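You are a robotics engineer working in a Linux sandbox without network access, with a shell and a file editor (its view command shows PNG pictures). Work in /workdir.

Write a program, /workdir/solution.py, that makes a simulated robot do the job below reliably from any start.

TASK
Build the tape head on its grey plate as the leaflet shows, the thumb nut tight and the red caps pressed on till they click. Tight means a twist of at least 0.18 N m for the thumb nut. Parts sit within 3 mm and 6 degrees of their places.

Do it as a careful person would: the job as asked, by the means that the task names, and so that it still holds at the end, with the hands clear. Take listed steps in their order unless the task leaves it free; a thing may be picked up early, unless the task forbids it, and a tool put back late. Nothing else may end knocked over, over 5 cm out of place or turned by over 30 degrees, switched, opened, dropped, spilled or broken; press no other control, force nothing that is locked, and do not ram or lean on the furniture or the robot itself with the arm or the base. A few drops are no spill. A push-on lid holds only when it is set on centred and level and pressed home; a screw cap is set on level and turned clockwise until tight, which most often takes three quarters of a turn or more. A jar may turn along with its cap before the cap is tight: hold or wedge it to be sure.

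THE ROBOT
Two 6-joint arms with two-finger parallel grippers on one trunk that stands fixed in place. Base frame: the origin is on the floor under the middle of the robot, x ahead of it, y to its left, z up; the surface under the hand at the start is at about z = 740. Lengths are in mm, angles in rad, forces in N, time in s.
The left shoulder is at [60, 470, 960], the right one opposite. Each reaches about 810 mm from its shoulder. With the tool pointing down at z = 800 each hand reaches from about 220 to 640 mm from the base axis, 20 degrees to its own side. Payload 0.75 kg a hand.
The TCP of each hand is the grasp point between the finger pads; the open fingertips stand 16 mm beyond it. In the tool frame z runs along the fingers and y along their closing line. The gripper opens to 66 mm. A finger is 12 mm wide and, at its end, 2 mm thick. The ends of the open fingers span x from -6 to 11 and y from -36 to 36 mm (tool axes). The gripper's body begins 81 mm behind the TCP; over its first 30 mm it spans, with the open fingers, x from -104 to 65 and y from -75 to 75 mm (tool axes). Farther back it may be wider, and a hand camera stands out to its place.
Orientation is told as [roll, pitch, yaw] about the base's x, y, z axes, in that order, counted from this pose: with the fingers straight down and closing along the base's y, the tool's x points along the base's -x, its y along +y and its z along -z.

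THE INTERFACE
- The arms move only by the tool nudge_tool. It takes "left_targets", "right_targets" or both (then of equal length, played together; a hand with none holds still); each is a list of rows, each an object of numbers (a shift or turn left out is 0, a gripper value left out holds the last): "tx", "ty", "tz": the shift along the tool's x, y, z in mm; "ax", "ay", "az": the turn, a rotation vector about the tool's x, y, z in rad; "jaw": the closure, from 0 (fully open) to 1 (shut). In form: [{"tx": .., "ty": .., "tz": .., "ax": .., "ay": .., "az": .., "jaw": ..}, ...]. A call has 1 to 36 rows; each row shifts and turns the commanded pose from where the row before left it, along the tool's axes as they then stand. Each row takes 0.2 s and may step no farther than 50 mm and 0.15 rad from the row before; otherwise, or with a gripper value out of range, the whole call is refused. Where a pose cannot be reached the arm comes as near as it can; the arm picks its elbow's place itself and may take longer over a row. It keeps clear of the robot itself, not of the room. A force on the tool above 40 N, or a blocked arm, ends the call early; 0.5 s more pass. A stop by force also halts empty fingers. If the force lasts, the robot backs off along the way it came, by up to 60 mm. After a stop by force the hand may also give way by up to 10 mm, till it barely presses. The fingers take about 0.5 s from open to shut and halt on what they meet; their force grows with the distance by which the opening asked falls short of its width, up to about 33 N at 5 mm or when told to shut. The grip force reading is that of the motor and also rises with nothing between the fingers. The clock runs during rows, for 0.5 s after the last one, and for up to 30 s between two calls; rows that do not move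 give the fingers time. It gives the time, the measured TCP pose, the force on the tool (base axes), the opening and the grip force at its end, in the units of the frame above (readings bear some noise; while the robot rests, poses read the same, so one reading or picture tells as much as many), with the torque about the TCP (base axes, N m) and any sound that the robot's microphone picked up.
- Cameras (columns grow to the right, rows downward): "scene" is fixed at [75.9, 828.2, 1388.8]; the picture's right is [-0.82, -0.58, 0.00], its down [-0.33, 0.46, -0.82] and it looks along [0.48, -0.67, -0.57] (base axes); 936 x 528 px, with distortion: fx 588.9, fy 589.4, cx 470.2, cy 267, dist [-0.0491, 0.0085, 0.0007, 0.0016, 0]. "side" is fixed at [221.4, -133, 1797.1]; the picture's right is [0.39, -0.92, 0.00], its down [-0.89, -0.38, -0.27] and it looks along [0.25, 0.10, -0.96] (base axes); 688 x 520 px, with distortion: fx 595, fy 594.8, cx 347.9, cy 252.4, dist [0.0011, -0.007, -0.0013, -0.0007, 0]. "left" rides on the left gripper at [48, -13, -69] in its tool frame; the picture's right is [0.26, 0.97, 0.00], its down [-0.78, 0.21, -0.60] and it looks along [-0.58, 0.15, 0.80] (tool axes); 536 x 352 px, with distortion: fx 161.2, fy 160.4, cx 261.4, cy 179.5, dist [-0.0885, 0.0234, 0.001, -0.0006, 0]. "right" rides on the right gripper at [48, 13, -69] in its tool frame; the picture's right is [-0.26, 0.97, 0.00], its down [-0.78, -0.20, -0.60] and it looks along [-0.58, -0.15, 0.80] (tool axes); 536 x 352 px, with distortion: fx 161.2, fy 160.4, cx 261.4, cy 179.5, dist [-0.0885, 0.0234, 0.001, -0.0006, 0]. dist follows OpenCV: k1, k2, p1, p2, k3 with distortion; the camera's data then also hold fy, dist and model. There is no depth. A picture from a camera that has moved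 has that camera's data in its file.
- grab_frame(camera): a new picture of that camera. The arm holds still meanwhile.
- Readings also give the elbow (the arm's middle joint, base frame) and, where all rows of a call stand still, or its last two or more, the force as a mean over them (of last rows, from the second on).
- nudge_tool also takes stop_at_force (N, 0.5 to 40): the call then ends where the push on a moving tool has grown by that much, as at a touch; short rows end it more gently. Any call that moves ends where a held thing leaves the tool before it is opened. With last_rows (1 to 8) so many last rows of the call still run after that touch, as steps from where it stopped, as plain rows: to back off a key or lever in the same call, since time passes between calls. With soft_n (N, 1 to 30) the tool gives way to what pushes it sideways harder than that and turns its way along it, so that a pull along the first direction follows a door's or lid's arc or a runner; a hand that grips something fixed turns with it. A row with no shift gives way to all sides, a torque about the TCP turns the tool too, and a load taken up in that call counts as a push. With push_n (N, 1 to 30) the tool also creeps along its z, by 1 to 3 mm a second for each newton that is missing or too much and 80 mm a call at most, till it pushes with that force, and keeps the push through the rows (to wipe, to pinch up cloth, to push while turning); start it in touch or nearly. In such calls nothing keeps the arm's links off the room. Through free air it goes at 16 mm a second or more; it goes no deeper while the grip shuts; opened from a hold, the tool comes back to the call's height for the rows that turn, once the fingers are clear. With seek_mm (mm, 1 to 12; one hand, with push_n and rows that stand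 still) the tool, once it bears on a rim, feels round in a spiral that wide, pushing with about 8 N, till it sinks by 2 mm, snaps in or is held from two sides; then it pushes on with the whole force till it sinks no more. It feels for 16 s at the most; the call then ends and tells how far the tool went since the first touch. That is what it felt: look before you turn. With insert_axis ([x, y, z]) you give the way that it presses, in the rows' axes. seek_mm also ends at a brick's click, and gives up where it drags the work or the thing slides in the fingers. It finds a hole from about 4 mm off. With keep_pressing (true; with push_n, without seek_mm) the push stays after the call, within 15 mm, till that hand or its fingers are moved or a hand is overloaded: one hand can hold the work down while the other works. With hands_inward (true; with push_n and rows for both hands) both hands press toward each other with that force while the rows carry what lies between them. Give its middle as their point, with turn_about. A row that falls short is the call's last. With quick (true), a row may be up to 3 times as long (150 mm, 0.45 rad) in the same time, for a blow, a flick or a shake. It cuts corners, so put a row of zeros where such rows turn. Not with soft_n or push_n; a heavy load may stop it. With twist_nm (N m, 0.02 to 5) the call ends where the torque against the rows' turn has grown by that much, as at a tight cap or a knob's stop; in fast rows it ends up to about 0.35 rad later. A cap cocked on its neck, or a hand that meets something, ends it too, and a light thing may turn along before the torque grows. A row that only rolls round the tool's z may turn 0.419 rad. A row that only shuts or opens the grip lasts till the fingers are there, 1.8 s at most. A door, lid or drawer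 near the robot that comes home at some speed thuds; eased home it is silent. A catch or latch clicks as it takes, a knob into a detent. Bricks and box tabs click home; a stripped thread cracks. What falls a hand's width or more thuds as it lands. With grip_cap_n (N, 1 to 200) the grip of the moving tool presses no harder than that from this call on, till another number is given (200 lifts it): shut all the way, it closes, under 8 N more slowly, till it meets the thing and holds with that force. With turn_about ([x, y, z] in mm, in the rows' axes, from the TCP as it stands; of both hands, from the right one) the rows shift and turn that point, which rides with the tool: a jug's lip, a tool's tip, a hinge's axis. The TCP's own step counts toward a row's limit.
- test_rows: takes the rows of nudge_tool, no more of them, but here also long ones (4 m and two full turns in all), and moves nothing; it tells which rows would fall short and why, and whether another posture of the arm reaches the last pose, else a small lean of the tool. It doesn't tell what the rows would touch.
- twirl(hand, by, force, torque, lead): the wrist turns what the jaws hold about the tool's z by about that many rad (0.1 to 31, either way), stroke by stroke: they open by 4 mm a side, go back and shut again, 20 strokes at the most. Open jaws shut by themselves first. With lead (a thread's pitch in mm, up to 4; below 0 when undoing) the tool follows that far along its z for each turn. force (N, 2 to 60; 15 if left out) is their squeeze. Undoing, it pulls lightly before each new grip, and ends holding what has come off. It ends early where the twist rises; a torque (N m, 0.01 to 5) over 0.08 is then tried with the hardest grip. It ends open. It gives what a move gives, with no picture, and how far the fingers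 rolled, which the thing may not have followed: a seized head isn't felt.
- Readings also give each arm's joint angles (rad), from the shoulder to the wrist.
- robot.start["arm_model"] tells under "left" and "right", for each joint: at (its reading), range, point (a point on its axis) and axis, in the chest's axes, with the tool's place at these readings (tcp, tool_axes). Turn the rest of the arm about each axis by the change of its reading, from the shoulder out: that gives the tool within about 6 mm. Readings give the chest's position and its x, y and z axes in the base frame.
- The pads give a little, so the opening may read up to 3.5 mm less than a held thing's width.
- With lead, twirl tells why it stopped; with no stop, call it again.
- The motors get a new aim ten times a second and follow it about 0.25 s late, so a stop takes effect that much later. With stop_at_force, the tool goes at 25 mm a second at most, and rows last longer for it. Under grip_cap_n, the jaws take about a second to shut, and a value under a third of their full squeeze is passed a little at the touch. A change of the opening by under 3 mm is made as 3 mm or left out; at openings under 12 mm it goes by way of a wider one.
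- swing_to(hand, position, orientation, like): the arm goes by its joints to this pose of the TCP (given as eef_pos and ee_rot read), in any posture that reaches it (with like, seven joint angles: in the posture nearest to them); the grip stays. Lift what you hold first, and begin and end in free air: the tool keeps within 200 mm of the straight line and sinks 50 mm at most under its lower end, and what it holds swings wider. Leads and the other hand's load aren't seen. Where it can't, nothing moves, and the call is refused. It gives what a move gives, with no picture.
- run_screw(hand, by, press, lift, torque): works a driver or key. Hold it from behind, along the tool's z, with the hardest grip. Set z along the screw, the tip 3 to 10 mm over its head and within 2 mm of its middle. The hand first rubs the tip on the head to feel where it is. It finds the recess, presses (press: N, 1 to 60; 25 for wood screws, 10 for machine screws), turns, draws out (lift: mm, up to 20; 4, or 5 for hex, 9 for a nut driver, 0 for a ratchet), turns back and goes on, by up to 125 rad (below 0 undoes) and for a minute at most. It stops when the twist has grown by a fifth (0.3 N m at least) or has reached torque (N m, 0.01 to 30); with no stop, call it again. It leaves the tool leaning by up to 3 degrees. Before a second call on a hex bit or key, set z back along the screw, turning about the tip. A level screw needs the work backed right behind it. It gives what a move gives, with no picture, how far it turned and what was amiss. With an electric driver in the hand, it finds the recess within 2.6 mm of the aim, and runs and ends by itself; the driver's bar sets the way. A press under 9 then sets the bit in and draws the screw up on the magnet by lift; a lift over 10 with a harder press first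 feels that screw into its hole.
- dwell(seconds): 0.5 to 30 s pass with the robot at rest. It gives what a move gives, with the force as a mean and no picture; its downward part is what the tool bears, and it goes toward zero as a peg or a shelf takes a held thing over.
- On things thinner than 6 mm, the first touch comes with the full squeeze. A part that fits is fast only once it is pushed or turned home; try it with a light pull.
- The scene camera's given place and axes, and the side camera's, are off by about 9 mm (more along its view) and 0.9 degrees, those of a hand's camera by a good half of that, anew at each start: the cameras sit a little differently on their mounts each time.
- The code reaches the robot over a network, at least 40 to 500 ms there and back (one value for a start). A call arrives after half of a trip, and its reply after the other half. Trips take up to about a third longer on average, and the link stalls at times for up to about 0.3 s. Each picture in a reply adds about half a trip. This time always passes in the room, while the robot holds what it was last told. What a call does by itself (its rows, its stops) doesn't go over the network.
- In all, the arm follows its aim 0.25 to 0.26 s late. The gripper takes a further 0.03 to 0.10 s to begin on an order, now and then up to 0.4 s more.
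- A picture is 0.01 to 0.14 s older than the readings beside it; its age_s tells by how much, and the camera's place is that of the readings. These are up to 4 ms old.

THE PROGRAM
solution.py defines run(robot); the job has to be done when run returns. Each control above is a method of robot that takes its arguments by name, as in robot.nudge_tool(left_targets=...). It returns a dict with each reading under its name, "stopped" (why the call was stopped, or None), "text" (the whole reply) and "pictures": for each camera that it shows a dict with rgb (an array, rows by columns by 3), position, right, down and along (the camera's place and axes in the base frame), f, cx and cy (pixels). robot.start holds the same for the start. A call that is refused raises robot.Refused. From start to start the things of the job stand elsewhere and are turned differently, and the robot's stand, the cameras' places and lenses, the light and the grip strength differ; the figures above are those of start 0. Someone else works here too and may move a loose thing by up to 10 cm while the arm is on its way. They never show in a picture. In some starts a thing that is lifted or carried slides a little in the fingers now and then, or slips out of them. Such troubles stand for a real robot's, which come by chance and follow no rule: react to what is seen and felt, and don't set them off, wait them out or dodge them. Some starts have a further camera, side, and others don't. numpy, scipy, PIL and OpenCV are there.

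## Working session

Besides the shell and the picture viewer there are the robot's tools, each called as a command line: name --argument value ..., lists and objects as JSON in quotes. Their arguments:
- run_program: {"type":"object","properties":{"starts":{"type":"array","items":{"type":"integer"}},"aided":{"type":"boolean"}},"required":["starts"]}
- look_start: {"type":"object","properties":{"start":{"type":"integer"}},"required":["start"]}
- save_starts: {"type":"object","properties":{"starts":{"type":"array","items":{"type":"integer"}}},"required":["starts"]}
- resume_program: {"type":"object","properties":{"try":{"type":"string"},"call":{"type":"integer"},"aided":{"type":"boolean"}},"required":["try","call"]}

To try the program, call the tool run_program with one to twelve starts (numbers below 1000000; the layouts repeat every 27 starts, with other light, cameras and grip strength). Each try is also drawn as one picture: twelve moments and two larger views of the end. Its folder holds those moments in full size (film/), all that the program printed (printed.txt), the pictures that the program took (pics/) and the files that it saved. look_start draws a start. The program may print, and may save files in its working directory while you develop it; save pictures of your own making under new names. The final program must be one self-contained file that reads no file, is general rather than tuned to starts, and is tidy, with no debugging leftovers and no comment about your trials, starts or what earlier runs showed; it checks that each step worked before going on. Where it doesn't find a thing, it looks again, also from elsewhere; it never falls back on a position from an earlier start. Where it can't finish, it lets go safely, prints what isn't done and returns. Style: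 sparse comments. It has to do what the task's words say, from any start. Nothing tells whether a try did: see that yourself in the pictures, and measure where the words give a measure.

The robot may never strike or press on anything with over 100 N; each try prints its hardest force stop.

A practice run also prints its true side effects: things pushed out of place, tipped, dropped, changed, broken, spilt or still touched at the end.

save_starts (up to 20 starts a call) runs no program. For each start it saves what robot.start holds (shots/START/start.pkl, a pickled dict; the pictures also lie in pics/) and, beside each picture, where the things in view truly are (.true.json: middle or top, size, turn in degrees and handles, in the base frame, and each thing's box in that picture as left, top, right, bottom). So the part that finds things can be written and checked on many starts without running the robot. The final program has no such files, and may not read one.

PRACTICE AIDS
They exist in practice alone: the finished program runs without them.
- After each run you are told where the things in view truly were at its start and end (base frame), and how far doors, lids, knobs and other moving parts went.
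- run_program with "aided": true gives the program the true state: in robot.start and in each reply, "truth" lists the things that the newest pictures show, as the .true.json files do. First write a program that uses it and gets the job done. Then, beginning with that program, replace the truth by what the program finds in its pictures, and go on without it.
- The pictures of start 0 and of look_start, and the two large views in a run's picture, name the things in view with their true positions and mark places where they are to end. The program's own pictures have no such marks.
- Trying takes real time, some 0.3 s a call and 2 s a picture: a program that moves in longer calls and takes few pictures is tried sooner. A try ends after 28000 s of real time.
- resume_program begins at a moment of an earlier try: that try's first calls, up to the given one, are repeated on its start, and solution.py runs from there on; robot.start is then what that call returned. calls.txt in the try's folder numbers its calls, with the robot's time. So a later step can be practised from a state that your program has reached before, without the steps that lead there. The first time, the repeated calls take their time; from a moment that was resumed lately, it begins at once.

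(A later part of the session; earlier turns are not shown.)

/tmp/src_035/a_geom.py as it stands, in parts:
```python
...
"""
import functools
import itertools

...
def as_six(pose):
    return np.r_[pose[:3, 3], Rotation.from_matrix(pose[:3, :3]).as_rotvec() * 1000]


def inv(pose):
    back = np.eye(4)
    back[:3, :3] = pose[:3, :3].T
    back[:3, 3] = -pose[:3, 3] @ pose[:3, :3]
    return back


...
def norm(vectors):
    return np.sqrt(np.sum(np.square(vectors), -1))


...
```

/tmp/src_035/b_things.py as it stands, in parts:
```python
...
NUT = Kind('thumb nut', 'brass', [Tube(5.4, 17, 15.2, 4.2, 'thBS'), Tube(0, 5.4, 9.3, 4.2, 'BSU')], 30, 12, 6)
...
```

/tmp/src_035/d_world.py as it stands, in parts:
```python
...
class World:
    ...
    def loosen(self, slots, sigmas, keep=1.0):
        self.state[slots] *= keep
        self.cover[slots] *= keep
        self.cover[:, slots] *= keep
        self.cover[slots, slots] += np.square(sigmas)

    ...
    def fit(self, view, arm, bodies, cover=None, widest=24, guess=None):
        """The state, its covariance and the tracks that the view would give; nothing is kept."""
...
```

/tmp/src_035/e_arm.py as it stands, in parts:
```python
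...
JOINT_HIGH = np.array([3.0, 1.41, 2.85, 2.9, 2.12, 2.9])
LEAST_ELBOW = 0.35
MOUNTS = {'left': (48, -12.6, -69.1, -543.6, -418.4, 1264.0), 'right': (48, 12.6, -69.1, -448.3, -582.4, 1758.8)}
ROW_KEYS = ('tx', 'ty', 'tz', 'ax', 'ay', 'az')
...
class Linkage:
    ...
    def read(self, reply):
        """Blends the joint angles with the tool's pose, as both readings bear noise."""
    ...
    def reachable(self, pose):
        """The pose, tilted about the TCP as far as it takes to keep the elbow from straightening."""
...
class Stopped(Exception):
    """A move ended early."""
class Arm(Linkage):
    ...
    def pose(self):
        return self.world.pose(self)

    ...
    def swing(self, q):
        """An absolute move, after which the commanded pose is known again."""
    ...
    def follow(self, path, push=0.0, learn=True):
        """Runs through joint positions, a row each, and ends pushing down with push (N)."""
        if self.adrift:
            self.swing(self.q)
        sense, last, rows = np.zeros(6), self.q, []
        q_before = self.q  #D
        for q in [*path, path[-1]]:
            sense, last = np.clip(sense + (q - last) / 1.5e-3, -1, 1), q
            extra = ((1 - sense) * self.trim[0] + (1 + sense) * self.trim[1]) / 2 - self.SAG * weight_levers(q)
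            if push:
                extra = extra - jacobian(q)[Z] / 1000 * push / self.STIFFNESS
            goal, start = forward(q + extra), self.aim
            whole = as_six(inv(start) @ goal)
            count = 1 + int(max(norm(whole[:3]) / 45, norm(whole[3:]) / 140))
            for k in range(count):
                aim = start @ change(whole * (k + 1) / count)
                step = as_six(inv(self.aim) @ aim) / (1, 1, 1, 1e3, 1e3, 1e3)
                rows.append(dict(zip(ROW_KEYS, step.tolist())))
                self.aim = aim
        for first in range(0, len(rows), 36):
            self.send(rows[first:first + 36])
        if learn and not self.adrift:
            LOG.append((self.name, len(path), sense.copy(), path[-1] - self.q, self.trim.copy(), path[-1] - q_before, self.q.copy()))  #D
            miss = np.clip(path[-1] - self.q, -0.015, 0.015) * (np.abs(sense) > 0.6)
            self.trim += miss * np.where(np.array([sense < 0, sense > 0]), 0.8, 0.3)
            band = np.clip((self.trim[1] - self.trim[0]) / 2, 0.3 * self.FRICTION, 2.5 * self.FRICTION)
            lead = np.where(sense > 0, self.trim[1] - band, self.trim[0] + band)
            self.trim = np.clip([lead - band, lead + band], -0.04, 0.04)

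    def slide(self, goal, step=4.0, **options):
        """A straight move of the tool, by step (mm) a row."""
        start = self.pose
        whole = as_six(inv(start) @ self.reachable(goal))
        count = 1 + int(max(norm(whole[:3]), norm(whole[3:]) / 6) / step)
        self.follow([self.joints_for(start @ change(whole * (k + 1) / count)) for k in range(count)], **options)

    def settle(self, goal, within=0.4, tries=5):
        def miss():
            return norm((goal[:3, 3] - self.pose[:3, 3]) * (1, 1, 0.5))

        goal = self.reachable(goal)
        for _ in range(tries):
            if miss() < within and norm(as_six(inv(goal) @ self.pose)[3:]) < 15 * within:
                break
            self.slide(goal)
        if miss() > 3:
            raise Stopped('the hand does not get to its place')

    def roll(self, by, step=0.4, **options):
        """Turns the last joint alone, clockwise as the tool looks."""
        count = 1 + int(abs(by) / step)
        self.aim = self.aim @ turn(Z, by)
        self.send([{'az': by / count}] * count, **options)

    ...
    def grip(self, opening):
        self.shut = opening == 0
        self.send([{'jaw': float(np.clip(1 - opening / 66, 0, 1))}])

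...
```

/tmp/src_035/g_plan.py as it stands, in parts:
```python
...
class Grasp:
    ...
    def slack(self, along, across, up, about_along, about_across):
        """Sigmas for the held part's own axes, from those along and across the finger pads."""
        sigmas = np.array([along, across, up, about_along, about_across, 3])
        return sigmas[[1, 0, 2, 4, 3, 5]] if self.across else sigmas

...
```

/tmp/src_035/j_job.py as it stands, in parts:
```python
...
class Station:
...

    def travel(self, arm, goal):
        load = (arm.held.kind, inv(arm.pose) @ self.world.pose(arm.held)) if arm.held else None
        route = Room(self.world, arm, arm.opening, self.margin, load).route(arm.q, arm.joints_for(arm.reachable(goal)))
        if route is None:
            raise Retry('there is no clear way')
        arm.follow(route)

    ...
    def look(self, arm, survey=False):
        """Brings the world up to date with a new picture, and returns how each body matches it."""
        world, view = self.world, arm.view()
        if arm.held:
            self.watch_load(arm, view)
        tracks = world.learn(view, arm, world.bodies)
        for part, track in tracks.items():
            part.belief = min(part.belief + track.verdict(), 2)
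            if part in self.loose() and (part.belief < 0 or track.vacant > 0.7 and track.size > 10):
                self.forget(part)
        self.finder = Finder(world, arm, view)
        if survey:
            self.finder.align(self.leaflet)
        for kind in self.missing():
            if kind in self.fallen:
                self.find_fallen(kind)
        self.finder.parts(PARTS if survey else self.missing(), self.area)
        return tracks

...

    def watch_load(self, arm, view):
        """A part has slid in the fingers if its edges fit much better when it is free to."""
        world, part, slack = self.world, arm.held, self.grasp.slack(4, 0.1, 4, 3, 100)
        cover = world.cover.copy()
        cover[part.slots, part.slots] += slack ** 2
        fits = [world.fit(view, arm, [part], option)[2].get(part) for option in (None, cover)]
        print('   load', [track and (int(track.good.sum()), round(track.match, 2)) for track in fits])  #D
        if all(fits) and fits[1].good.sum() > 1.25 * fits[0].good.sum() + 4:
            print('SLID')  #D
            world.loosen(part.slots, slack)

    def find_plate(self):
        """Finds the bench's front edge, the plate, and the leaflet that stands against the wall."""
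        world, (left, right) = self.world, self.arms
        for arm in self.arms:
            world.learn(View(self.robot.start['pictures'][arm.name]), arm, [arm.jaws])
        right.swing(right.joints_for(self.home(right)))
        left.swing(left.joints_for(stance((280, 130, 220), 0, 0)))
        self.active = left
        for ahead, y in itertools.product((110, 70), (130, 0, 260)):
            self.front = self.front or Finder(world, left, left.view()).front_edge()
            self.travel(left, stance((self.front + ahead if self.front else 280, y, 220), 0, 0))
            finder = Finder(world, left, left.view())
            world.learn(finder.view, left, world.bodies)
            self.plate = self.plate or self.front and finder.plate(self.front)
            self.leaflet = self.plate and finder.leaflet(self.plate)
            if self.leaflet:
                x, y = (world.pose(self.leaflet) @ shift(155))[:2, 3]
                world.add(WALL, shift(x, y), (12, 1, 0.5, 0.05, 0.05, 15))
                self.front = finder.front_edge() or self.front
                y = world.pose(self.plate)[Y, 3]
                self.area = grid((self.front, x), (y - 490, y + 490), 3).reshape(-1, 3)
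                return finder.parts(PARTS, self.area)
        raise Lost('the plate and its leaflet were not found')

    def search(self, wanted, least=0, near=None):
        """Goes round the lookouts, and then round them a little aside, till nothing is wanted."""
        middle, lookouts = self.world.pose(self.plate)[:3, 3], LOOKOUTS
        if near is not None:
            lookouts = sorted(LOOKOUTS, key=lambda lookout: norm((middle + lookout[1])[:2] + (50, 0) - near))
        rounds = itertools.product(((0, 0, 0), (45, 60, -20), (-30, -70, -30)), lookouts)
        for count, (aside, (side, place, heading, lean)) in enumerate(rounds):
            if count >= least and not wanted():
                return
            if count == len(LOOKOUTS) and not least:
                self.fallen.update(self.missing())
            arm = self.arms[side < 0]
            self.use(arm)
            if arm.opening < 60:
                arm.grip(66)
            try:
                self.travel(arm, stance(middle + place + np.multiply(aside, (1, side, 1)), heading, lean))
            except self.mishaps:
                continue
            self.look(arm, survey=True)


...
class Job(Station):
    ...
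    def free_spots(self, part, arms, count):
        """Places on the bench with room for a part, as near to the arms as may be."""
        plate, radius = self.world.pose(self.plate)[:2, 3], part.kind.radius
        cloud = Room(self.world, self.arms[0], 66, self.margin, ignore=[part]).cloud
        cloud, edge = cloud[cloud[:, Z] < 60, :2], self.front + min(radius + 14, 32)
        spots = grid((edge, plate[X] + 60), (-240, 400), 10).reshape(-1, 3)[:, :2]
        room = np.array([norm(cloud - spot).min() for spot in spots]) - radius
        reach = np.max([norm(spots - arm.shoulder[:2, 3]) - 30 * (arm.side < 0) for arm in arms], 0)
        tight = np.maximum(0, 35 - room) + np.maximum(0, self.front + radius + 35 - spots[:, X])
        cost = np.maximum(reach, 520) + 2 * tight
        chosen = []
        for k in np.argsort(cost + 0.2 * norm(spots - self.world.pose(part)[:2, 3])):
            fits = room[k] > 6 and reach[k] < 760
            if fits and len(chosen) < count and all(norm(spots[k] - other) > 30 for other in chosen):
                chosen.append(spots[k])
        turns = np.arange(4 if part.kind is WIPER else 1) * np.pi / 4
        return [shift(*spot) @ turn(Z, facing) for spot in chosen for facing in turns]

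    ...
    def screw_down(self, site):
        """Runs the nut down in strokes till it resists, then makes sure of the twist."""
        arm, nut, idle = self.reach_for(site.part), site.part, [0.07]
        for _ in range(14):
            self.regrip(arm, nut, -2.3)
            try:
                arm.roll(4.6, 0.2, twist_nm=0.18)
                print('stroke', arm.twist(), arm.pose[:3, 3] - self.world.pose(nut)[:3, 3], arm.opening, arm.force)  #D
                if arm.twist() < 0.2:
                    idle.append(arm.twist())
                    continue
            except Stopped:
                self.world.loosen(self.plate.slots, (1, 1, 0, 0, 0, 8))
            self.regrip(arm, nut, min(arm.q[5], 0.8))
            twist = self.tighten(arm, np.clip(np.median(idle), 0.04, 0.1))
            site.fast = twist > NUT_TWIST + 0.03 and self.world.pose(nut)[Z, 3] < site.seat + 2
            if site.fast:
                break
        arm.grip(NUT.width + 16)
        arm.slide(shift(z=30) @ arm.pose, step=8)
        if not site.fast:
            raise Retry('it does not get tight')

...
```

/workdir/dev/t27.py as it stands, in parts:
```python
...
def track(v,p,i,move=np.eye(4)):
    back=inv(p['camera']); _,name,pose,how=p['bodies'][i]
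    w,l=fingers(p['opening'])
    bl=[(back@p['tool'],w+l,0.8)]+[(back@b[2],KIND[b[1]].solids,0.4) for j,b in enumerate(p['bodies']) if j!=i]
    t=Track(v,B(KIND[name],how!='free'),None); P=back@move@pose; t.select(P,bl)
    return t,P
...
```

```bash
cd /workdir && python3 - <<'E'
import re
def sub(path,a,b,n=1):
    s=open(path).read(); assert s.count(a)>=1,(path,a); 
    if n: assert s.count(a)==n,(path,a,s.count(a))
    open(path,'w').write(s.replace(a,b))
sub('src/a_geom.py','import functools\n','import contextlib\nimport functools\n')
E_='src/e_arm.py'
sub(E_,"LEAST_ELBOW = 0.35\n","LEAST_ELBOW, WIDE_OPEN = 0.35, 66\n")
sub(E_,"1 - opening / 66","1 - opening / WIDE_OPEN")
sub(E_,"""        if self.adrift:
            self.swing(self.q)
""","""        if self.adrift:
            with contextlib.suppress(self.robot.Refused):
                self.swing(self.q)
""")
s=open(E_).read()
old=s[s.index("    def settle(self"):s.index("    def roll(self")]
sub(E_,old,'''    def settle(self, goal, within=0.4):
        """Corrects the tool's pose till it is near enough, and asks for less with each try."""
        goal = self.reachable(goal)
        for allowed in np.geomspace(within, 3, 12):
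            miss = norm((goal[:3, 3] - self.pose[:3, 3]) * (1, 1, 0.5))
            if miss < allowed and norm(as_six(inv(goal) @ self.pose)[3:]) < 15 * allowed:
                print('settled %.2f of %.2f' % (miss, allowed))  #D
                return
            self.slide(goal)
        self.trim = np.array([-self.FRICTION, self.FRICTION])
        raise Stopped('the hand does not get to its place')

''')
sub('src/g_plan.py',"min(66, ","min(WIDE_OPEN, ")
J='src/j_job.py'
sub(J,"arm.grip(66)","arm.grip(WIDE_OPEN)",2)
sub(J,"self.arms[0], 66,","self.arms[0], WIDE_OPEN,")
sub(J,"arm.grip(NUT.width + 16)","arm.grip(WIDE_OPEN)",2)
sub(J,"""    def travel(self, arm, goal):
        load =""","""    def travel(self, arm, goal):
        \"\"\"Relative moves add up their errors, so an empty hand starts each journey with an absolute one.\"\"\"
        arm.adrift = arm.adrift or not arm.held
        load =""")
sub(J,"""            self.watch_load(arm, view)
""","""            self.watch(arm, view, arm.held, self.grasp.slack(4, 0.1, 4, 3, 100), 4)
        if not survey:
            self.watch(arm, view, self.plate, (6, 6, 0, 0, 0, 40), 50)
""")
s=open(J).read()
old=s[s.index("    def watch_load(self"):s.index("    def find_plate(self")]
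sub(J,old,'''    def watch(self, arm, view, body, slack, gain):
        """A body has slid if many more edge points fit, on it and its riders, when it is given slack."""
        world, cover = self.world, self.world.cover.copy()
        cover[body.slots, body.slots] += np.square(slack)
        bodies = [other for other in world.bodies if body in (other, other.parent)]
        fixed, free = (sum(track.good.sum() for track in world.fit(view, arm, bodies, option)[2].values())
                       for option in (None, cover))
        if free > 1.25 * fixed + gain:
            print('SLID', body.kind.name, fixed, free)  #D
            world.loosen(body.slots, slack)

''')
E
diff -r /tmp/src_035 src; grep -n "66" src/*.py; grep -l "Refused" runs/0[23]*_start*/debug.txt; sh dev/build.sh expF
```

```text
diff -r /tmp/src_035/a_geom.py src/a_geom.py
5a6
> import contextlib
diff -r /tmp/src_035/e_arm.py src/e_arm.py
10c10
< LEAST_ELBOW = 0.35
---
> LEAST_ELBOW, WIDE_OPEN = 0.35, 66
182c182,183
<             self.swing(self.q)
---
>             with contextlib.suppress(self.robot.Refused):
>                 self.swing(self.q)
215,218c216,217
<     def settle(self, goal, within=0.4, tries=5):
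<         def miss():
<             return norm((goal[:3, 3] - self.pose[:3, 3]) * (1, 1, 0.5))
< 
---
>     def settle(self, goal, within=0.4):
>         """Corrects the tool's pose till it is near enough, and asks for less with each try."""
220,222c219,223
<         for _ in range(tries):
<             if miss() < within and norm(as_six(inv(goal) @ self.pose)[3:]) < 15 * within:
<                 break
---
>         for allowed in np.geomspace(within, 3, 12):
>             miss = norm((goal[:3, 3] - self.pose[:3, 3]) * (1, 1, 0.5))
>             if miss < allowed and norm(as_six(inv(goal) @ self.pose)[3:]) < 15 * allowed:
>                 print('settled %.2f of %.2f' % (miss, allowed))  #D
>                 return
224,225c225,226
<         if miss() > 3:
<             raise Stopped('the hand does not get to its place')
---
>         self.trim = np.array([-self.FRICTION, self.FRICTION])
>         raise Stopped('the hand does not get to its place')
239c240
<         self.send([{'jaw': float(np.clip(1 - opening / 66, 0, 1))}])
---
>         self.send([{'jaw': float(np.clip(1 - opening / WIDE_OPEN, 0, 1))}])
diff -r /tmp/src_035/g_plan.py src/g_plan.py
17c17
<         self.opening = min(66, self.width + 2 * kind.play)
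---
>         self.opening = min(WIDE_OPEN, self.width + 2 * kind.play)
diff -r /tmp/src_035/j_job.py src/j_job.py
53a54,55
>         """Relative moves add up their errors, so an empty hand starts each journey with an absolute one."""
>         arm.adrift = arm.adrift or not arm.held
71c73,75
<             self.watch_load(arm, view)
---
>             self.watch(arm, view, arm.held, self.grasp.slack(4, 0.1, 4, 3, 100), 4)
>         if not survey:
>             self.watch(arm, view, self.plate, (6, 6, 0, 0, 0, 40), 50)
90,99c94,103
<     def watch_load(self, arm, view):
<         """A part has slid in the fingers if its edges fit much better when it is free to."""
<         world, part, slack = self.world, arm.held, self.grasp.slack(4, 0.1, 4, 3, 100)
<         cover = world.cover.copy()
<         cover[part.slots, part.slots] += slack ** 2
<         fits = [world.fit(view, arm, [part], option)[2].get(part) for option in (None, cover)]
<         print('   load', [track and (int(track.good.sum()), round(track.match, 2)) for track in fits])  #D
<         if all(fits) and fits[1].good.sum() > 1.25 * fits[0].good.sum() + 4:
<             print('SLID')  #D
<             world.loosen(part.slots, slack)
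---
>     def watch(self, arm, view, body, slack, gain):
>         """A body has slid if many more edge points fit, on it and its riders, when it is given slack."""
>         world, cover = self.world, self.world.cover.copy()
>         cover[body.slots, body.slots] += np.square(slack)
>         bodies = [other for other in world.bodies if body in (other, other.parent)]
>         fixed, free = (sum(track.good.sum() for track in world.fit(view, arm, bodies, option)[2].values())
>                        for option in (None, cover))
>         if free > 1.25 * fixed + gain:
>             print('SLID', body.kind.name, fixed, free)  #D
>             world.loosen(body.slots, slack)
139c143
<                 arm.grip(66)
---
>                 arm.grip(WIDE_OPEN)
191c195
<         cloud = Room(self.world, self.arms[0], 66, self.margin, ignore=[part]).cloud
---
>         cloud = Room(self.world, self.arms[0], WIDE_OPEN, self.margin, ignore=[part]).cloud
387c391
<         arm.grip(66)
---
>         arm.grip(WIDE_OPEN)
423c427
<         arm.grip(NUT.width + 16)
---
>         arm.grip(WIDE_OPEN)
429c433
<         arm.grip(NUT.width + 16)
---
>         arm.grip(WIDE_OPEN)
src/e_arm.py:10:LEAST_ELBOW, WIDE_OPEN = 0.35, 66
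```

run_program --starts '[200,173,180,210,270,272,281,297,299,308,335,324]' --aided true

```text
start 200: the program ran to its end; ended at 1184 s after 784 calls; force stops 0; side effects: none; picture: runs/038_start200/film.png
truly, at the start (base frame, mm): brake ring middle [411.0, 214.0, 745.0], turned -165.0 degrees; reel hub middle [492.0, 365.0, 757.0], turned -74.0 degrees; amber tape roll middle [666.0, 418.0, 755.0], turned 32.0 degrees; clamp disc middle [633.0, -227.0, 748.0], turned -91.0 degrees; spacer sleeve middle [557.0, -103.0, 746.0], turned -75.0 degrees; guide roller middle [512.0, -256.0, 759.0], turned 144.0 degrees; pinch roller middle [397.0, 11.0, 759.0], turned 103.0 degrees; guide roller middle [417.0, -294.0, 759.0], turned 18.0 degrees; felt wiper middle [494.0, -319.0, 763.0], turned 11.0 degrees; thumb nut middle [460.0, -175.0, 748.0], turned -48.0 degrees; retaining cap middle [516.0, -89.0, 747.0], turned 6.0 degrees; retaining cap middle [710.0, -167.0, 747.0], turned -119.0 degrees; retaining cap middle [636.0, -339.0, 747.0], turned -15.0 degrees; red plug middle [319.0, -434.0, 746.0], turned -90.0 degrees; red lead middle [433.0, -450.0, 743.0]; red plug middle [319.0, -466.0, 746.0], turned -90.0 degrees
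truly, at the end (base frame, mm): brake ring middle [535.0, 138.0, 759.0], turned 162.0 degrees; reel hub middle [535.0, 138.0, 781.0], turned -93.0 degrees; amber tape roll middle [535.0, 138.0, 783.0], turned 2.0 degrees; clamp disc middle [535.0, 138.0, 806.0], turned -51.0 degrees; spacer sleeve middle [535.0, 139.0, 820.0], turned -12.0 degrees; guide roller middle [577.0, 51.0, 783.0], turned -164.0 degrees; pinch roller middle [499.0, 26.0, 783.0], turned 95.0 degrees; guide roller middle [571.0, -20.0, 783.0], turned 85.0 degrees; felt wiper middle [495.0, -25.0, 777.0], turned 90.0 degrees; thumb nut middle [535.0, 138.0, 834.0], turned 18.0 degrees; retaining cap middle [499.0, 26.0, 810.0], turned -20.0 degrees; retaining cap middle [571.0, -20.0, 810.0], turned -137.0 degrees; retaining cap middle [577.0, 50.0, 810.0], turned 21.0 degrees; red plug middle [319.0, -434.0, 746.0], turned -90.0 degrees; red plug middle [319.0, -466.0, 746.0], turned -90.0 degrees; purple plug middle [319.0, -499.0, 746.0], turned -90.0 degrees
[]

start 173: the program ran to its end; ended at 1218 s after 805 calls; force stops 0; side effects: none; picture: runs/038_start173/film.png
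truly, at the start (base frame, mm): brake ring middle [411.0, 214.0, 745.0], turned -165.0 degrees; reel hub middle [492.0, 365.0, 757.0], turned -74.0 degrees; amber tape roll middle [666.0, 418.0, 755.0], turned 32.0 degrees; clamp disc middle [633.0, -227.0, 748.0], turned -91.0 degrees; spacer sleeve middle [557.0, -103.0, 746.0], turned -75.0 degrees; guide roller middle [512.0, -256.0, 759.0], turned 144.0 degrees; pinch roller middle [397.0, 11.0, 759.0], turned 103.0 degrees; guide roller middle [417.0, -294.0, 759.0], turned 18.0 degrees; felt wiper middle [494.0, -319.0, 763.0], turned 11.0 degrees; thumb nut middle [460.0, -175.0, 748.0], turned -48.0 degrees; retaining cap middle [516.0, -89.0, 747.0], turned 6.0 degrees; retaining cap middle [710.0, -167.0, 747.0], turned -119.0 degrees; retaining cap middle [636.0, -339.0, 747.0], turned -15.0 degrees; tape head plate middle [535.0, 78.0, 789.0], turned -90.0 degrees; red plug middle [319.0, -434.0, 746.0], turned -90.0 degrees; red lead middle [433.0, -450.0, 743.0]
truly, at the end (base frame, mm): brake ring middle [535.0, 138.0, 759.0], turned 161.0 degrees; reel hub middle [535.0, 138.0, 781.0], turned -96.0 degrees; amber tape roll middle [535.0, 139.0, 783.0], turned 1.0 degrees; clamp disc middle [535.0, 138.0, 806.0], turned -51.0 degrees; spacer sleeve middle [535.0, 138.0, 820.0], turned -14.0 degrees; guide roller middle [577.0, 50.0, 783.0], turned -171.0 degrees; pinch roller middle [499.0, 26.0, 783.0], turned 97.0 degrees; guide roller middle [571.0, -20.0, 783.0], turned 84.0 degrees; felt wiper middle [495.0, -25.0, 777.0], turned 90.0 degrees; thumb nut middle [535.0, 138.0, 834.0], turned -12.0 degrees; retaining cap middle [499.0, 26.0, 810.0], turned -24.0 degrees; retaining cap middle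 [571.0, -20.0, 810.0], turned -138.0 degrees; retaining cap middle [577.0, 50.0, 810.0], turned 12.0 degrees; red plug middle [319.0, -434.0, 746.0], turned -90.0 degrees; red plug middle [319.0, -466.0, 746.0], turned -90.0 degrees; purple plug middle [319.0, -499.0, 746.0], turned -90.0 degrees
[]

start 180: the program ran to its end; ended at 1106 s after 714 calls; force stops 0; side effects: none; picture: runs/038_start180/film.png
truly, at the start (base frame, mm): brake ring middle [347.0, 450.0, 745.0], turned 174.0 degrees; reel hub middle [404.0, 304.0, 757.0], turned 46.0 degrees; amber tape roll middle [582.0, 415.0, 755.0], turned 108.0 degrees; clamp disc middle [655.0, -295.0, 748.0], turned 6.0 degrees; spacer sleeve middle [517.0, -124.0, 746.0], turned 59.0 degrees; guide roller middle [424.0, -207.0, 759.0], turned 119.0 degrees; pinch roller middle [363.0, -260.0, 759.0], turned -47.0 degrees; guide roller middle [373.0, 41.0, 759.0], turned 10.0 degrees; felt wiper middle [448.0, -153.0, 763.0], turned -114.0 degrees; thumb nut middle [341.0, -134.0, 748.0], turned -66.0 degrees; retaining cap middle [532.0, -180.0, 747.0], turned -143.0 degrees; retaining cap middle [348.0, -3.0, 747.0], turned 153.0 degrees; retaining cap middle [419.0, -294.0, 747.0], turned -116.0 degrees; tape head plate middle [485.0, 78.0, 789.0], turned -90.0 degrees; red lead middle [383.0, -450.0, 743.0]; red plug middle [269.0, -434.0, 746.0], turned -90.0 degrees
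truly, at the end (base frame, mm): brake ring middle [485.0, 138.0, 759.0], turned 140.0 degrees; reel hub middle [485.0, 138.0, 781.0], turned 35.0 degrees; amber tape roll middle [486.0, 139.0, 783.0], turned 82.0 degrees; clamp disc middle [485.0, 138.0, 806.0], turned 109.0 degrees; spacer sleeve middle [485.0, 138.0, 820.0], turned 93.0 degrees; guide roller middle [521.0, -20.0, 783.0], turned 84.0 degrees; pinch roller middle [449.0, 26.0, 783.0], turned 14.0 degrees; guide roller middle [527.0, 50.0, 783.0], turned 45.0 degrees; felt wiper middle [445.0, -25.0, 777.0], turned -90.0 degrees; thumb nut middle [485.0, 138.0, 834.0], turned -49.0 degrees; retaining cap middle [521.0, -20.0, 810.0], turned -165.0 degrees; retaining cap middle [449.0, 26.0, 810.0], turned 163.0 degrees; retaining cap middle [527.0, 50.0, 810.0], turned -51.0 degrees; red plug middle [269.0, -434.0, 746.0], turned -90.0 degrees; red plug middle [269.0, -466.0, 746.0], turned -90.0 degrees; purple plug middle [269.0, -499.0, 746.0], turned -90.0 degrees
[]

start 210: the program ran to its end; ended at 980 s after 609 calls; force stops 0; side effects: none; picture: runs/038_start210/film.png
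truly, at the start (base frame, mm): brake ring middle [311.0, 175.0, 745.0], turned 102.0 degrees; reel hub middle [386.0, 314.0, 757.0], turned 47.0 degrees; amber tape roll middle [572.0, 435.0, 755.0], turned -63.0 degrees; clamp disc middle [573.0, -235.0, 748.0], turned 44.0 degrees; spacer sleeve middle [454.0, -251.0, 746.0], turned -150.0 degrees; guide roller middle [352.0, -295.0, 759.0], turned 168.0 degrees; pinch roller middle [418.0, -121.0, 759.0], turned -5.0 degrees; guide roller middle [308.0, -163.0, 759.0], turned 165.0 degrees; felt wiper middle [581.0, -331.0, 763.0], turned 167.0 degrees; thumb nut middle [518.0, -341.0, 748.0], turned -127.0 degrees; retaining cap middle [288.0, -86.0, 747.0], turned -42.0 degrees; retaining cap middle [316.0, 115.0, 747.0], turned -83.0 degrees; retaining cap middle [295.0, 69.0, 747.0], turned -40.0 degrees; tape head plate middle [435.0, 78.0, 789.0], turned -90.0 degrees; leaflet middle [598.0, 58.0, 883.0], turned -91.0 degrees; red lead middle [333.0, -450.0, 743.0]
truly, at the end (base frame, mm): brake ring middle [435.0, 138.0, 759.0], turned 111.0 degrees; reel hub middle [435.0, 138.0, 781.0], turned 32.0 degrees; amber tape roll middle [434.0, 137.0, 783.0], turned -74.0 degrees; clamp disc middle [435.0, 138.0, 806.0], turned 103.0 degrees; spacer sleeve middle [435.0, 138.0, 820.0], turned -146.0 degrees; guide roller middle [477.0, 50.0, 783.0], turned -140.0 degrees; pinch roller middle [399.0, 26.0, 783.0], turned 15.0 degrees; guide roller middle [471.0, -20.0, 783.0], turned -150.0 degrees; felt wiper middle [395.0, -25.0, 777.0], turned -90.0 degrees; retaining cap middle [477.0, 50.0, 810.0], turned -29.0 degrees; retaining cap middle [471.0, -20.0, 810.0], turned -140.0 degrees; retaining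 cap middle [399.0, 26.0, 810.0], turned -23.0 degrees; red plug middle [219.0, -434.0, 746.0], turned -90.0 degrees; red plug middle [219.0, -466.0, 746.0], turned -90.0 degrees; red lead middle [333.0, -450.0, 743.0]; purple plug middle [219.0, -499.0, 746.0], turned -90.0 degrees
[]

start 270: the program ran to its end; ended at 1152 s after 740 calls; force stops 0; side effects: none; picture: runs/038_start270/film.png
truly, at the start (base frame, mm): brake ring middle [561.0, 268.0, 745.0], turned -90.0 degrees; reel hub middle [437.0, 324.0, 757.0], turned -109.0 degrees; amber tape roll middle [586.0, 497.0, 755.0], turned -124.0 degrees; clamp disc middle [684.0, -219.0, 748.0], turned 98.0 degrees; spacer sleeve middle [601.0, -336.0, 746.0], turned -180.0 degrees; guide roller middle [571.0, -93.0, 759.0], turned 84.0 degrees; pinch roller middle [531.0, -148.0, 759.0], turned 178.0 degrees; guide roller middle [485.0, -94.0, 759.0], turned -107.0 degrees; felt wiper middle [476.0, -191.0, 763.0], turned -97.0 degrees; thumb nut middle [476.0, -242.0, 748.0], turned -36.0 degrees; retaining cap middle [402.0, 121.0, 747.0], turned -125.0 degrees; retaining cap middle [416.0, -49.0, 747.0], turned -33.0 degrees; retaining cap middle [655.0, -300.0, 747.0], turned -97.0 degrees; tape head plate middle [535.0, 78.0, 789.0], turned -90.0 degrees; red plug middle [319.0, -434.0, 746.0], turned -90.0 degrees; red plug middle [319.0, -466.0, 746.0], turned -90.0 degrees
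truly, at the end (base frame, mm): brake ring middle [535.0, 138.0, 759.0], turned -104.0 degrees; reel hub middle [535.0, 138.0, 781.0], turned -157.0 degrees; amber tape roll middle [534.0, 137.0, 783.0], turned -160.0 degrees; clamp disc middle [535.0, 138.0, 806.0], turned 89.0 degrees; spacer sleeve middle [535.0, 138.0, 820.0], turned -122.0 degrees; guide roller middle [571.0, -20.0, 783.0], turned 132.0 degrees; pinch roller middle [499.0, 26.0, 783.0], turned 157.0 degrees; guide roller middle [577.0, 50.0, 783.0], turned -74.0 degrees; felt wiper middle [495.0, -25.0, 777.0], turned -90.0 degrees; thumb nut middle [535.0, 138.0, 834.0], turned -52.0 degrees; retaining cap middle [577.0, 50.0, 810.0], turned -156.0 degrees; retaining cap middle [499.0, 26.0, 810.0], turned -15.0 degrees; retaining cap middle [571.0, -20.0, 810.0], turned -115.0 degrees; red plug middle [319.0, -434.0, 746.0], turned -90.0 degrees; red plug middle [319.0, -466.0, 746.0], turned -90.0 degrees; purple plug middle [319.0, -499.0, 746.0], turned -90.0 degrees
[]

start 272: the program ran to its end; ended at 1128 s after 727 calls; force stops 0; side effects: none; picture: runs/038_start272/film.png
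truly, at the start (base frame, mm): brake ring middle [488.0, 466.0, 745.0], turned 30.0 degrees; reel hub middle [447.0, 334.0, 757.0], turned -170.0 degrees; amber tape roll middle [623.0, 412.0, 755.0], turned -120.0 degrees; clamp disc middle [714.0, -210.0, 748.0], turned -153.0 degrees; spacer sleeve middle [528.0, -325.0, 746.0], turned 75.0 degrees; guide roller middle [358.0, -209.0, 759.0], turned -100.0 degrees; pinch roller middle [390.0, -36.0, 759.0], turned 83.0 degrees; guide roller middle [637.0, -325.0, 759.0], turned 93.0 degrees; felt wiper middle [470.0, -153.0, 763.0], turned -113.0 degrees; thumb nut middle [598.0, -236.0, 748.0], turned -30.0 degrees; retaining cap middle [586.0, -119.0, 747.0], turned 169.0 degrees; retaining cap middle [405.0, -164.0, 747.0], turned 99.0 degrees; retaining cap middle [539.0, -165.0, 747.0], turned 80.0 degrees; tape head plate middle [535.0, 78.0, 789.0], turned -90.0 degrees; red plug middle [319.0, -434.0, 746.0], turned -90.0 degrees; leaflet middle [711.0, 78.0, 883.0], turned -90.0 degrees
truly, at the end (base frame, mm): brake ring middle [535.0, 138.0, 759.0], turned -51.0 degrees; reel hub middle [535.0, 138.0, 781.0], turned 174.0 degrees; amber tape roll middle [535.0, 139.0, 783.0], turned -161.0 degrees; clamp disc middle [535.0, 138.0, 806.0], turned -111.0 degrees; spacer sleeve middle [535.0, 138.0, 820.0], turned 120.0 degrees; guide roller middle [571.0, -20.0, 783.0], turned -115.0 degrees; pinch roller middle [499.0, 26.0, 783.0], turned 86.0 degrees; guide roller middle [577.0, 50.0, 783.0], turned 137.0 degrees; felt wiper middle [495.0, -25.0, 777.0], turned -90.0 degrees; thumb nut middle [535.0, 138.0, 834.0], turned 2.0 degrees; retaining cap middle [499.0, 26.0, 810.0], turned 158.0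 degrees; retaining cap middle [577.0, 50.0, 810.0], turned 107.0 degrees; retaining cap middle [571.0, -20.0, 810.0], turned 61.0 degrees; red plug middle [319.0, -434.0, 746.0], turned -90.0 degrees; red plug middle [319.0, -466.0, 746.0], turned -90.0 degrees; purple plug middle [319.0, -499.0, 746.0], turned -90.0 degrees
[]

start 281: the program ran to its end; ended at 1175 s after 768 calls; force stops 0; side effects: none; picture: runs/038_start281/film.png
truly, at the start (base frame, mm): brake ring middle [411.0, 214.0, 745.0], turned -165.0 degrees; reel hub middle [492.0, 365.0, 757.0], turned -74.0 degrees; amber tape roll middle [666.0, 417.0, 755.0], turned 32.0 degrees; clamp disc middle [633.0, -227.0, 748.0], turned -91.0 degrees; spacer sleeve middle [557.0, -103.0, 746.0], turned -75.0 degrees; guide roller middle [512.0, -257.0, 759.0], turned 144.0 degrees; pinch roller middle [397.0, 11.0, 759.0], turned 103.0 degrees; guide roller middle [416.0, -294.0, 759.0], turned 18.0 degrees; felt wiper middle [494.0, -320.0, 763.0], turned 11.0 degrees; thumb nut middle [460.0, -176.0, 748.0], turned -48.0 degrees; retaining cap middle [516.0, -89.0, 747.0], turned 6.0 degrees; retaining cap middle [710.0, -167.0, 747.0], turned -119.0 degrees; retaining cap middle [636.0, -339.0, 747.0], turned -15.0 degrees; red plug middle [319.0, -434.0, 746.0], turned -90.0 degrees; red lead middle [433.0, -450.0, 743.0]; tape head plate middle [535.0, 78.0, 789.0], turned -90.0 degrees
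truly, at the end (base frame, mm): brake ring middle [535.0, 138.0, 759.0], turned 161.0 degrees; reel hub middle [535.0, 138.0, 781.0], turned -96.0 degrees; amber tape roll middle [536.0, 138.0, 783.0], turned 1.0 degrees; clamp disc middle [535.0, 138.0, 806.0], turned -53.0 degrees; spacer sleeve middle [535.0, 138.0, 820.0], turned -15.0 degrees; guide roller middle [577.0, 50.0, 783.0], turned -165.0 degrees; pinch roller middle [499.0, 26.0, 783.0], turned 93.0 degrees; guide roller middle [571.0, -20.0, 783.0], turned 84.0 degrees; felt wiper middle [495.0, -25.0, 777.0], turned 90.0 degrees; thumb nut middle [535.0, 138.0, 834.0], turned -46.0 degrees; retaining cap middle [499.0, 26.0, 810.0], turned -19.0 degrees; retaining cap middle [571.0, -20.0, 810.0], turned -136.0 degrees; retaining cap middle [577.0, 50.0, 810.0], turned 22.0 degrees; red plug middle [319.0, -434.0, 746.0], turned -90.0 degrees; red plug middle [319.0, -466.0, 746.0], turned -90.0 degrees; purple plug middle [319.0, -499.0, 746.0], turned -90.0 degrees
[]

start 297: the program ran to its end; ended at 1376 s after 754 calls; force stops 0; side effects: none; picture: runs/038_start297/film.png
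truly, at the start (base frame, mm): brake ring middle [561.0, 268.0, 745.0], turned -90.0 degrees; reel hub middle [437.0, 324.0, 757.0], turned -109.0 degrees; amber tape roll middle [586.0, 497.0, 755.0], turned -124.0 degrees; clamp disc middle [684.0, -219.0, 748.0], turned 98.0 degrees; spacer sleeve middle [601.0, -336.0, 746.0], turned -180.0 degrees; guide roller middle [571.0, -93.0, 759.0], turned 84.0 degrees; pinch roller middle [531.0, -148.0, 759.0], turned 178.0 degrees; guide roller middle [485.0, -94.0, 759.0], turned -107.0 degrees; felt wiper middle [476.0, -191.0, 763.0], turned -97.0 degrees; thumb nut middle [476.0, -243.0, 748.0], turned -36.0 degrees; retaining cap middle [402.0, 121.0, 747.0], turned -125.0 degrees; retaining cap middle [416.0, -49.0, 747.0], turned -33.0 degrees; retaining cap middle [655.0, -301.0, 747.0], turned -97.0 degrees; tape head plate middle [535.0, 78.0, 789.0], turned -90.0 degrees; red lead middle [433.0, -450.0, 743.0]; red plug middle [319.0, -434.0, 746.0], turned -90.0 degrees
truly, at the end (base frame, mm): brake ring middle [535.0, 138.0, 759.0], turned -106.0 degrees; reel hub middle [535.0, 138.0, 781.0], turned -160.0 degrees; amber tape roll middle [533.0, 137.0, 783.0], turned -160.0 degrees; clamp disc middle [535.0, 138.0, 806.0], turned 128.0 degrees; spacer sleeve middle [535.0, 138.0, 820.0], turned -121.0 degrees; guide roller middle [571.0, -20.0, 783.0], turned 131.0 degrees; pinch roller middle [499.0, 26.0, 783.0], turned 157.0 degrees; guide roller middle [577.0, 50.0, 783.0], turned -101.0 degrees; felt wiper middle [495.0, -25.0, 777.0], turned -90.0 degrees; thumb nut middle [535.0, 138.0, 834.0], turned -72.0 degrees; retaining cap middle [577.0, 50.0, 810.0], turned -157.0 degrees; retaining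 cap middle [499.0, 26.0, 810.0], turned -16.0 degrees; retaining cap middle [571.0, -20.0, 810.0], turned -47.0 degrees; red plug middle [319.0, -434.0, 746.0], turned -90.0 degrees; red plug middle [319.0, -466.0, 746.0], turned -90.0 degrees; purple plug middle [319.0, -499.0, 746.0], turned -90.0 degrees
[]

start 299: the program ran to its end; ended at 1434 s after 821 calls; force stops 0; side effects: none; picture: runs/038_start299/film.png
truly, at the start (base frame, mm): brake ring middle [488.0, 466.0, 745.0], turned 30.0 degrees; reel hub middle [447.0, 334.0, 757.0], turned -170.0 degrees; amber tape roll middle [623.0, 412.0, 755.0], turned -120.0 degrees; clamp disc middle [714.0, -210.0, 748.0], turned -153.0 degrees; spacer sleeve middle [528.0, -325.0, 746.0], turned 75.0 degrees; guide roller middle [358.0, -209.0, 759.0], turned -100.0 degrees; pinch roller middle [390.0, -36.0, 759.0], turned 83.0 degrees; guide roller middle [637.0, -325.0, 759.0], turned 93.0 degrees; felt wiper middle [470.0, -153.0, 763.0], turned -113.0 degrees; thumb nut middle [598.0, -236.0, 748.0], turned -30.0 degrees; retaining cap middle [586.0, -119.0, 747.0], turned 169.0 degrees; retaining cap middle [405.0, -164.0, 747.0], turned 99.0 degrees; retaining cap middle [539.0, -165.0, 747.0], turned 80.0 degrees; blue plug middle [319.0, -596.0, 746.0], turned -90.0 degrees; blue plug middle [319.0, -564.0, 746.0], turned -90.0 degrees; blue lead middle [433.0, -580.0, 743.0]
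truly, at the end (base frame, mm): brake ring middle [535.0, 138.0, 759.0], turned -45.0 degrees; reel hub middle [535.0, 138.0, 781.0], turned 175.0 degrees; amber tape roll middle [536.0, 139.0, 783.0], turned -161.0 degrees; clamp disc middle [535.0, 138.0, 806.0], turned -129.0 degrees; spacer sleeve middle [535.0, 138.0, 820.0], turned 133.0 degrees; guide roller middle [571.0, -20.0, 783.0], turned -103.0 degrees; pinch roller middle [499.0, 26.0, 783.0], turned 86.0 degrees; guide roller middle [577.0, 50.0, 783.0], turned 145.0 degrees; felt wiper middle [495.0, -25.0, 777.0], turned -90.0 degrees; thumb nut middle [535.0, 138.0, 834.0], turned -111.0 degrees; retaining cap middle [499.0, 26.0, 810.0], turned 156.0 degrees; retaining cap middle [571.0, -20.0, 810.0], turned 56.0 degrees; retaining cap middle [577.0, 50.0, 810.0], turned 105.0 degrees; red plug middle [319.0, -434.0, 746.0], turned -90.0 degrees; red plug middle [319.0, -466.0, 746.0], turned -90.0 degrees; purple plug middle [319.0, -499.0, 746.0], turned -90.0 degrees
[]

start 308: the program ran to its end; ended at 1527 s after 835 calls; force stops 0; side effects: none; picture: runs/038_start308/film.png
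truly, at the start (base frame, mm): brake ring middle [411.0, 214.0, 745.0], turned -165.0 degrees; reel hub middle [492.0, 365.0, 757.0], turned -74.0 degrees; amber tape roll middle [666.0, 417.0, 755.0], turned 32.0 degrees; clamp disc middle [633.0, -227.0, 748.0], turned -91.0 degrees; spacer sleeve middle [557.0, -103.0, 746.0], turned -75.0 degrees; guide roller middle [512.0, -257.0, 759.0], turned 144.0 degrees; pinch roller middle [397.0, 11.0, 759.0], turned 103.0 degrees; guide roller middle [416.0, -294.0, 759.0], turned 18.0 degrees; felt wiper middle [494.0, -320.0, 763.0], turned 11.0 degrees; thumb nut middle [460.0, -176.0, 748.0], turned -48.0 degrees; retaining cap middle [516.0, -89.0, 747.0], turned 6.0 degrees; retaining cap middle [710.0, -167.0, 747.0], turned -119.0 degrees; retaining cap middle [636.0, -339.0, 747.0], turned -15.0 degrees; tape head plate middle [535.0, 78.0, 789.0], turned -90.0 degrees; red plug middle [319.0, -434.0, 746.0], turned -90.0 degrees; red lead middle [433.0, -450.0, 743.0]
truly, at the end (base frame, mm): brake ring middle [535.0, 138.0, 759.0], turned 162.0 degrees; reel hub middle [535.0, 138.0, 781.0], turned -69.0 degrees; amber tape roll middle [535.0, 139.0, 783.0], turned 1.0 degrees; clamp disc middle [535.0, 138.0, 806.0], turned -67.0 degrees; spacer sleeve middle [535.0, 138.0, 820.0], turned -25.0 degrees; guide roller middle [577.0, 50.0, 783.0], turned -164.0 degrees; pinch roller middle [499.0, 26.0, 783.0], turned 146.0 degrees; guide roller middle [571.0, -20.0, 783.0], turned 84.0 degrees; felt wiper middle [495.0, -25.0, 777.0], turned 90.0 degrees; thumb nut middle [535.0, 138.0, 834.0], turned 14.0 degrees; retaining cap middle [577.0, 50.0, 810.0], turned 15.0 degrees; retaining cap middle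 [571.0, -20.0, 810.0], turned -137.0 degrees; retaining cap middle [499.0, 26.0, 810.0], turned 54.0 degrees; red plug middle [319.0, -434.0, 746.0], turned -90.0 degrees; red plug middle [319.0, -466.0, 746.0], turned -90.0 degrees; purple plug middle [319.0, -499.0, 746.0], turned -90.0 degrees
[]

start 335: the program ran to its end; ended at 1142 s after 762 calls; force stops 0; side effects: none; picture: runs/038_start335/film.png
truly, at the start (base frame, mm): brake ring middle [411.0, 214.0, 745.0], turned -165.0 degrees; reel hub middle [492.0, 365.0, 757.0], turned -74.0 degrees; amber tape roll middle [666.0, 418.0, 755.0], turned 32.0 degrees; clamp disc middle [633.0, -227.0, 748.0], turned -91.0 degrees; spacer sleeve middle [557.0, -103.0, 746.0], turned -75.0 degrees; guide roller middle [512.0, -256.0, 759.0], turned 144.0 degrees; pinch roller middle [397.0, 11.0, 759.0], turned 103.0 degrees; guide roller middle [417.0, -294.0, 759.0], turned 18.0 degrees; felt wiper middle [494.0, -319.0, 763.0], turned 11.0 degrees; thumb nut middle [460.0, -175.0, 748.0], turned -48.0 degrees; retaining cap middle [516.0, -89.0, 747.0], turned 6.0 degrees; retaining cap middle [710.0, -167.0, 747.0], turned -119.0 degrees; retaining cap middle [636.0, -339.0, 747.0], turned -15.0 degrees; tape head plate middle [535.0, 78.0, 789.0], turned -90.0 degrees; red plug middle [319.0, -434.0, 746.0], turned -90.0 degrees; red lead middle [433.0, -450.0, 743.0]
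truly, at the end (base frame, mm): brake ring middle [535.0, 138.0, 759.0], turned 160.0 degrees; reel hub middle [535.0, 138.0, 781.0], turned -76.0 degrees; amber tape roll middle [536.0, 139.0, 783.0], turned 0.0 degrees; clamp disc middle [535.0, 138.0, 806.0], turned -62.0 degrees; spacer sleeve middle [535.0, 138.0, 820.0], turned -16.0 degrees; guide roller middle [577.0, 50.0, 783.0], turned -164.0 degrees; pinch roller middle [499.0, 26.0, 783.0], turned 99.0 degrees; guide roller middle [571.0, -20.0, 783.0], turned 83.0 degrees; felt wiper middle [495.0, -25.0, 777.0], turned 90.0 degrees; thumb nut middle [535.0, 138.0, 834.0], turned 0.0 degrees; retaining cap middle [499.0, 26.0, 810.0], turned -20.0 degrees; retaining cap middle [571.0, -20.0, 810.0], turned -131.0 degrees; retaining cap middle [577.0, 50.0, 810.0], turned 18.0 degrees; red plug middle [319.0, -434.0, 746.0], turned -90.0 degrees; red plug middle [319.0, -466.0, 746.0], turned -90.0 degrees; purple plug middle [319.0, -499.0, 746.0], turned -90.0 degrees
[]

start 324: the program ran to its end; ended at 1196 s after 729 calls; force stops 0; side effects: none; picture: runs/038_start324/film.png
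truly, at the start (base frame, mm): brake ring middle [561.0, 268.0, 745.0], turned -90.0 degrees; reel hub middle [437.0, 324.0, 757.0], turned -109.0 degrees; amber tape roll middle [586.0, 497.0, 755.0], turned -124.0 degrees; clamp disc middle [684.0, -219.0, 748.0], turned 98.0 degrees; spacer sleeve middle [601.0, -336.0, 746.0], turned -180.0 degrees; guide roller middle [571.0, -93.0, 759.0], turned 84.0 degrees; pinch roller middle [531.0, -148.0, 759.0], turned 178.0 degrees; guide roller middle [485.0, -94.0, 759.0], turned -107.0 degrees; felt wiper middle [476.0, -191.0, 763.0], turned -97.0 degrees; thumb nut middle [476.0, -243.0, 748.0], turned -36.0 degrees; retaining cap middle [402.0, 121.0, 747.0], turned -125.0 degrees; retaining cap middle [416.0, -49.0, 747.0], turned -33.0 degrees; retaining cap middle [655.0, -301.0, 747.0], turned -97.0 degrees; tape head plate middle [535.0, 78.0, 789.0], turned -90.0 degrees; red plug middle [319.0, -434.0, 746.0], turned -90.0 degrees; leaflet middle [711.0, 78.0, 883.0], turned -90.0 degrees
truly, at the end (base frame, mm): brake ring middle [535.0, 138.0, 759.0], turned -104.0 degrees; reel hub middle [535.0, 138.0, 781.0], turned -159.0 degrees; amber tape roll middle [535.0, 137.0, 783.0], turned -161.0 degrees; clamp disc middle [535.0, 138.0, 806.0], turned 122.0 degrees; spacer sleeve middle [535.0, 138.0, 820.0], turned -121.0 degrees; guide roller middle [571.0, -20.0, 783.0], turned 131.0 degrees; pinch roller middle [499.0, 26.0, 783.0], turned 157.0 degrees; guide roller middle [577.0, 50.0, 783.0], turned -78.0 degrees; felt wiper middle [495.0, -25.0, 777.0], turned -90.0 degrees; thumb nut middle [535.0, 138.0, 834.0], turned -12.0 degrees; retaining cap middle [577.0, 50.0, 810.0], turned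 -156.0 degrees; retaining cap middle [499.0, 26.0, 810.0], turned -16.0 degrees; retaining cap middle [571.0, -20.0, 810.0], turned -29.0 degrees; red plug middle [319.0, -434.0, 746.0], turned -90.0 degrees; red plug middle [319.0, -466.0, 746.0], turned -90.0 degrees; purple plug middle [319.0, -499.0, 746.0], turned -90.0 degrees
[]
```

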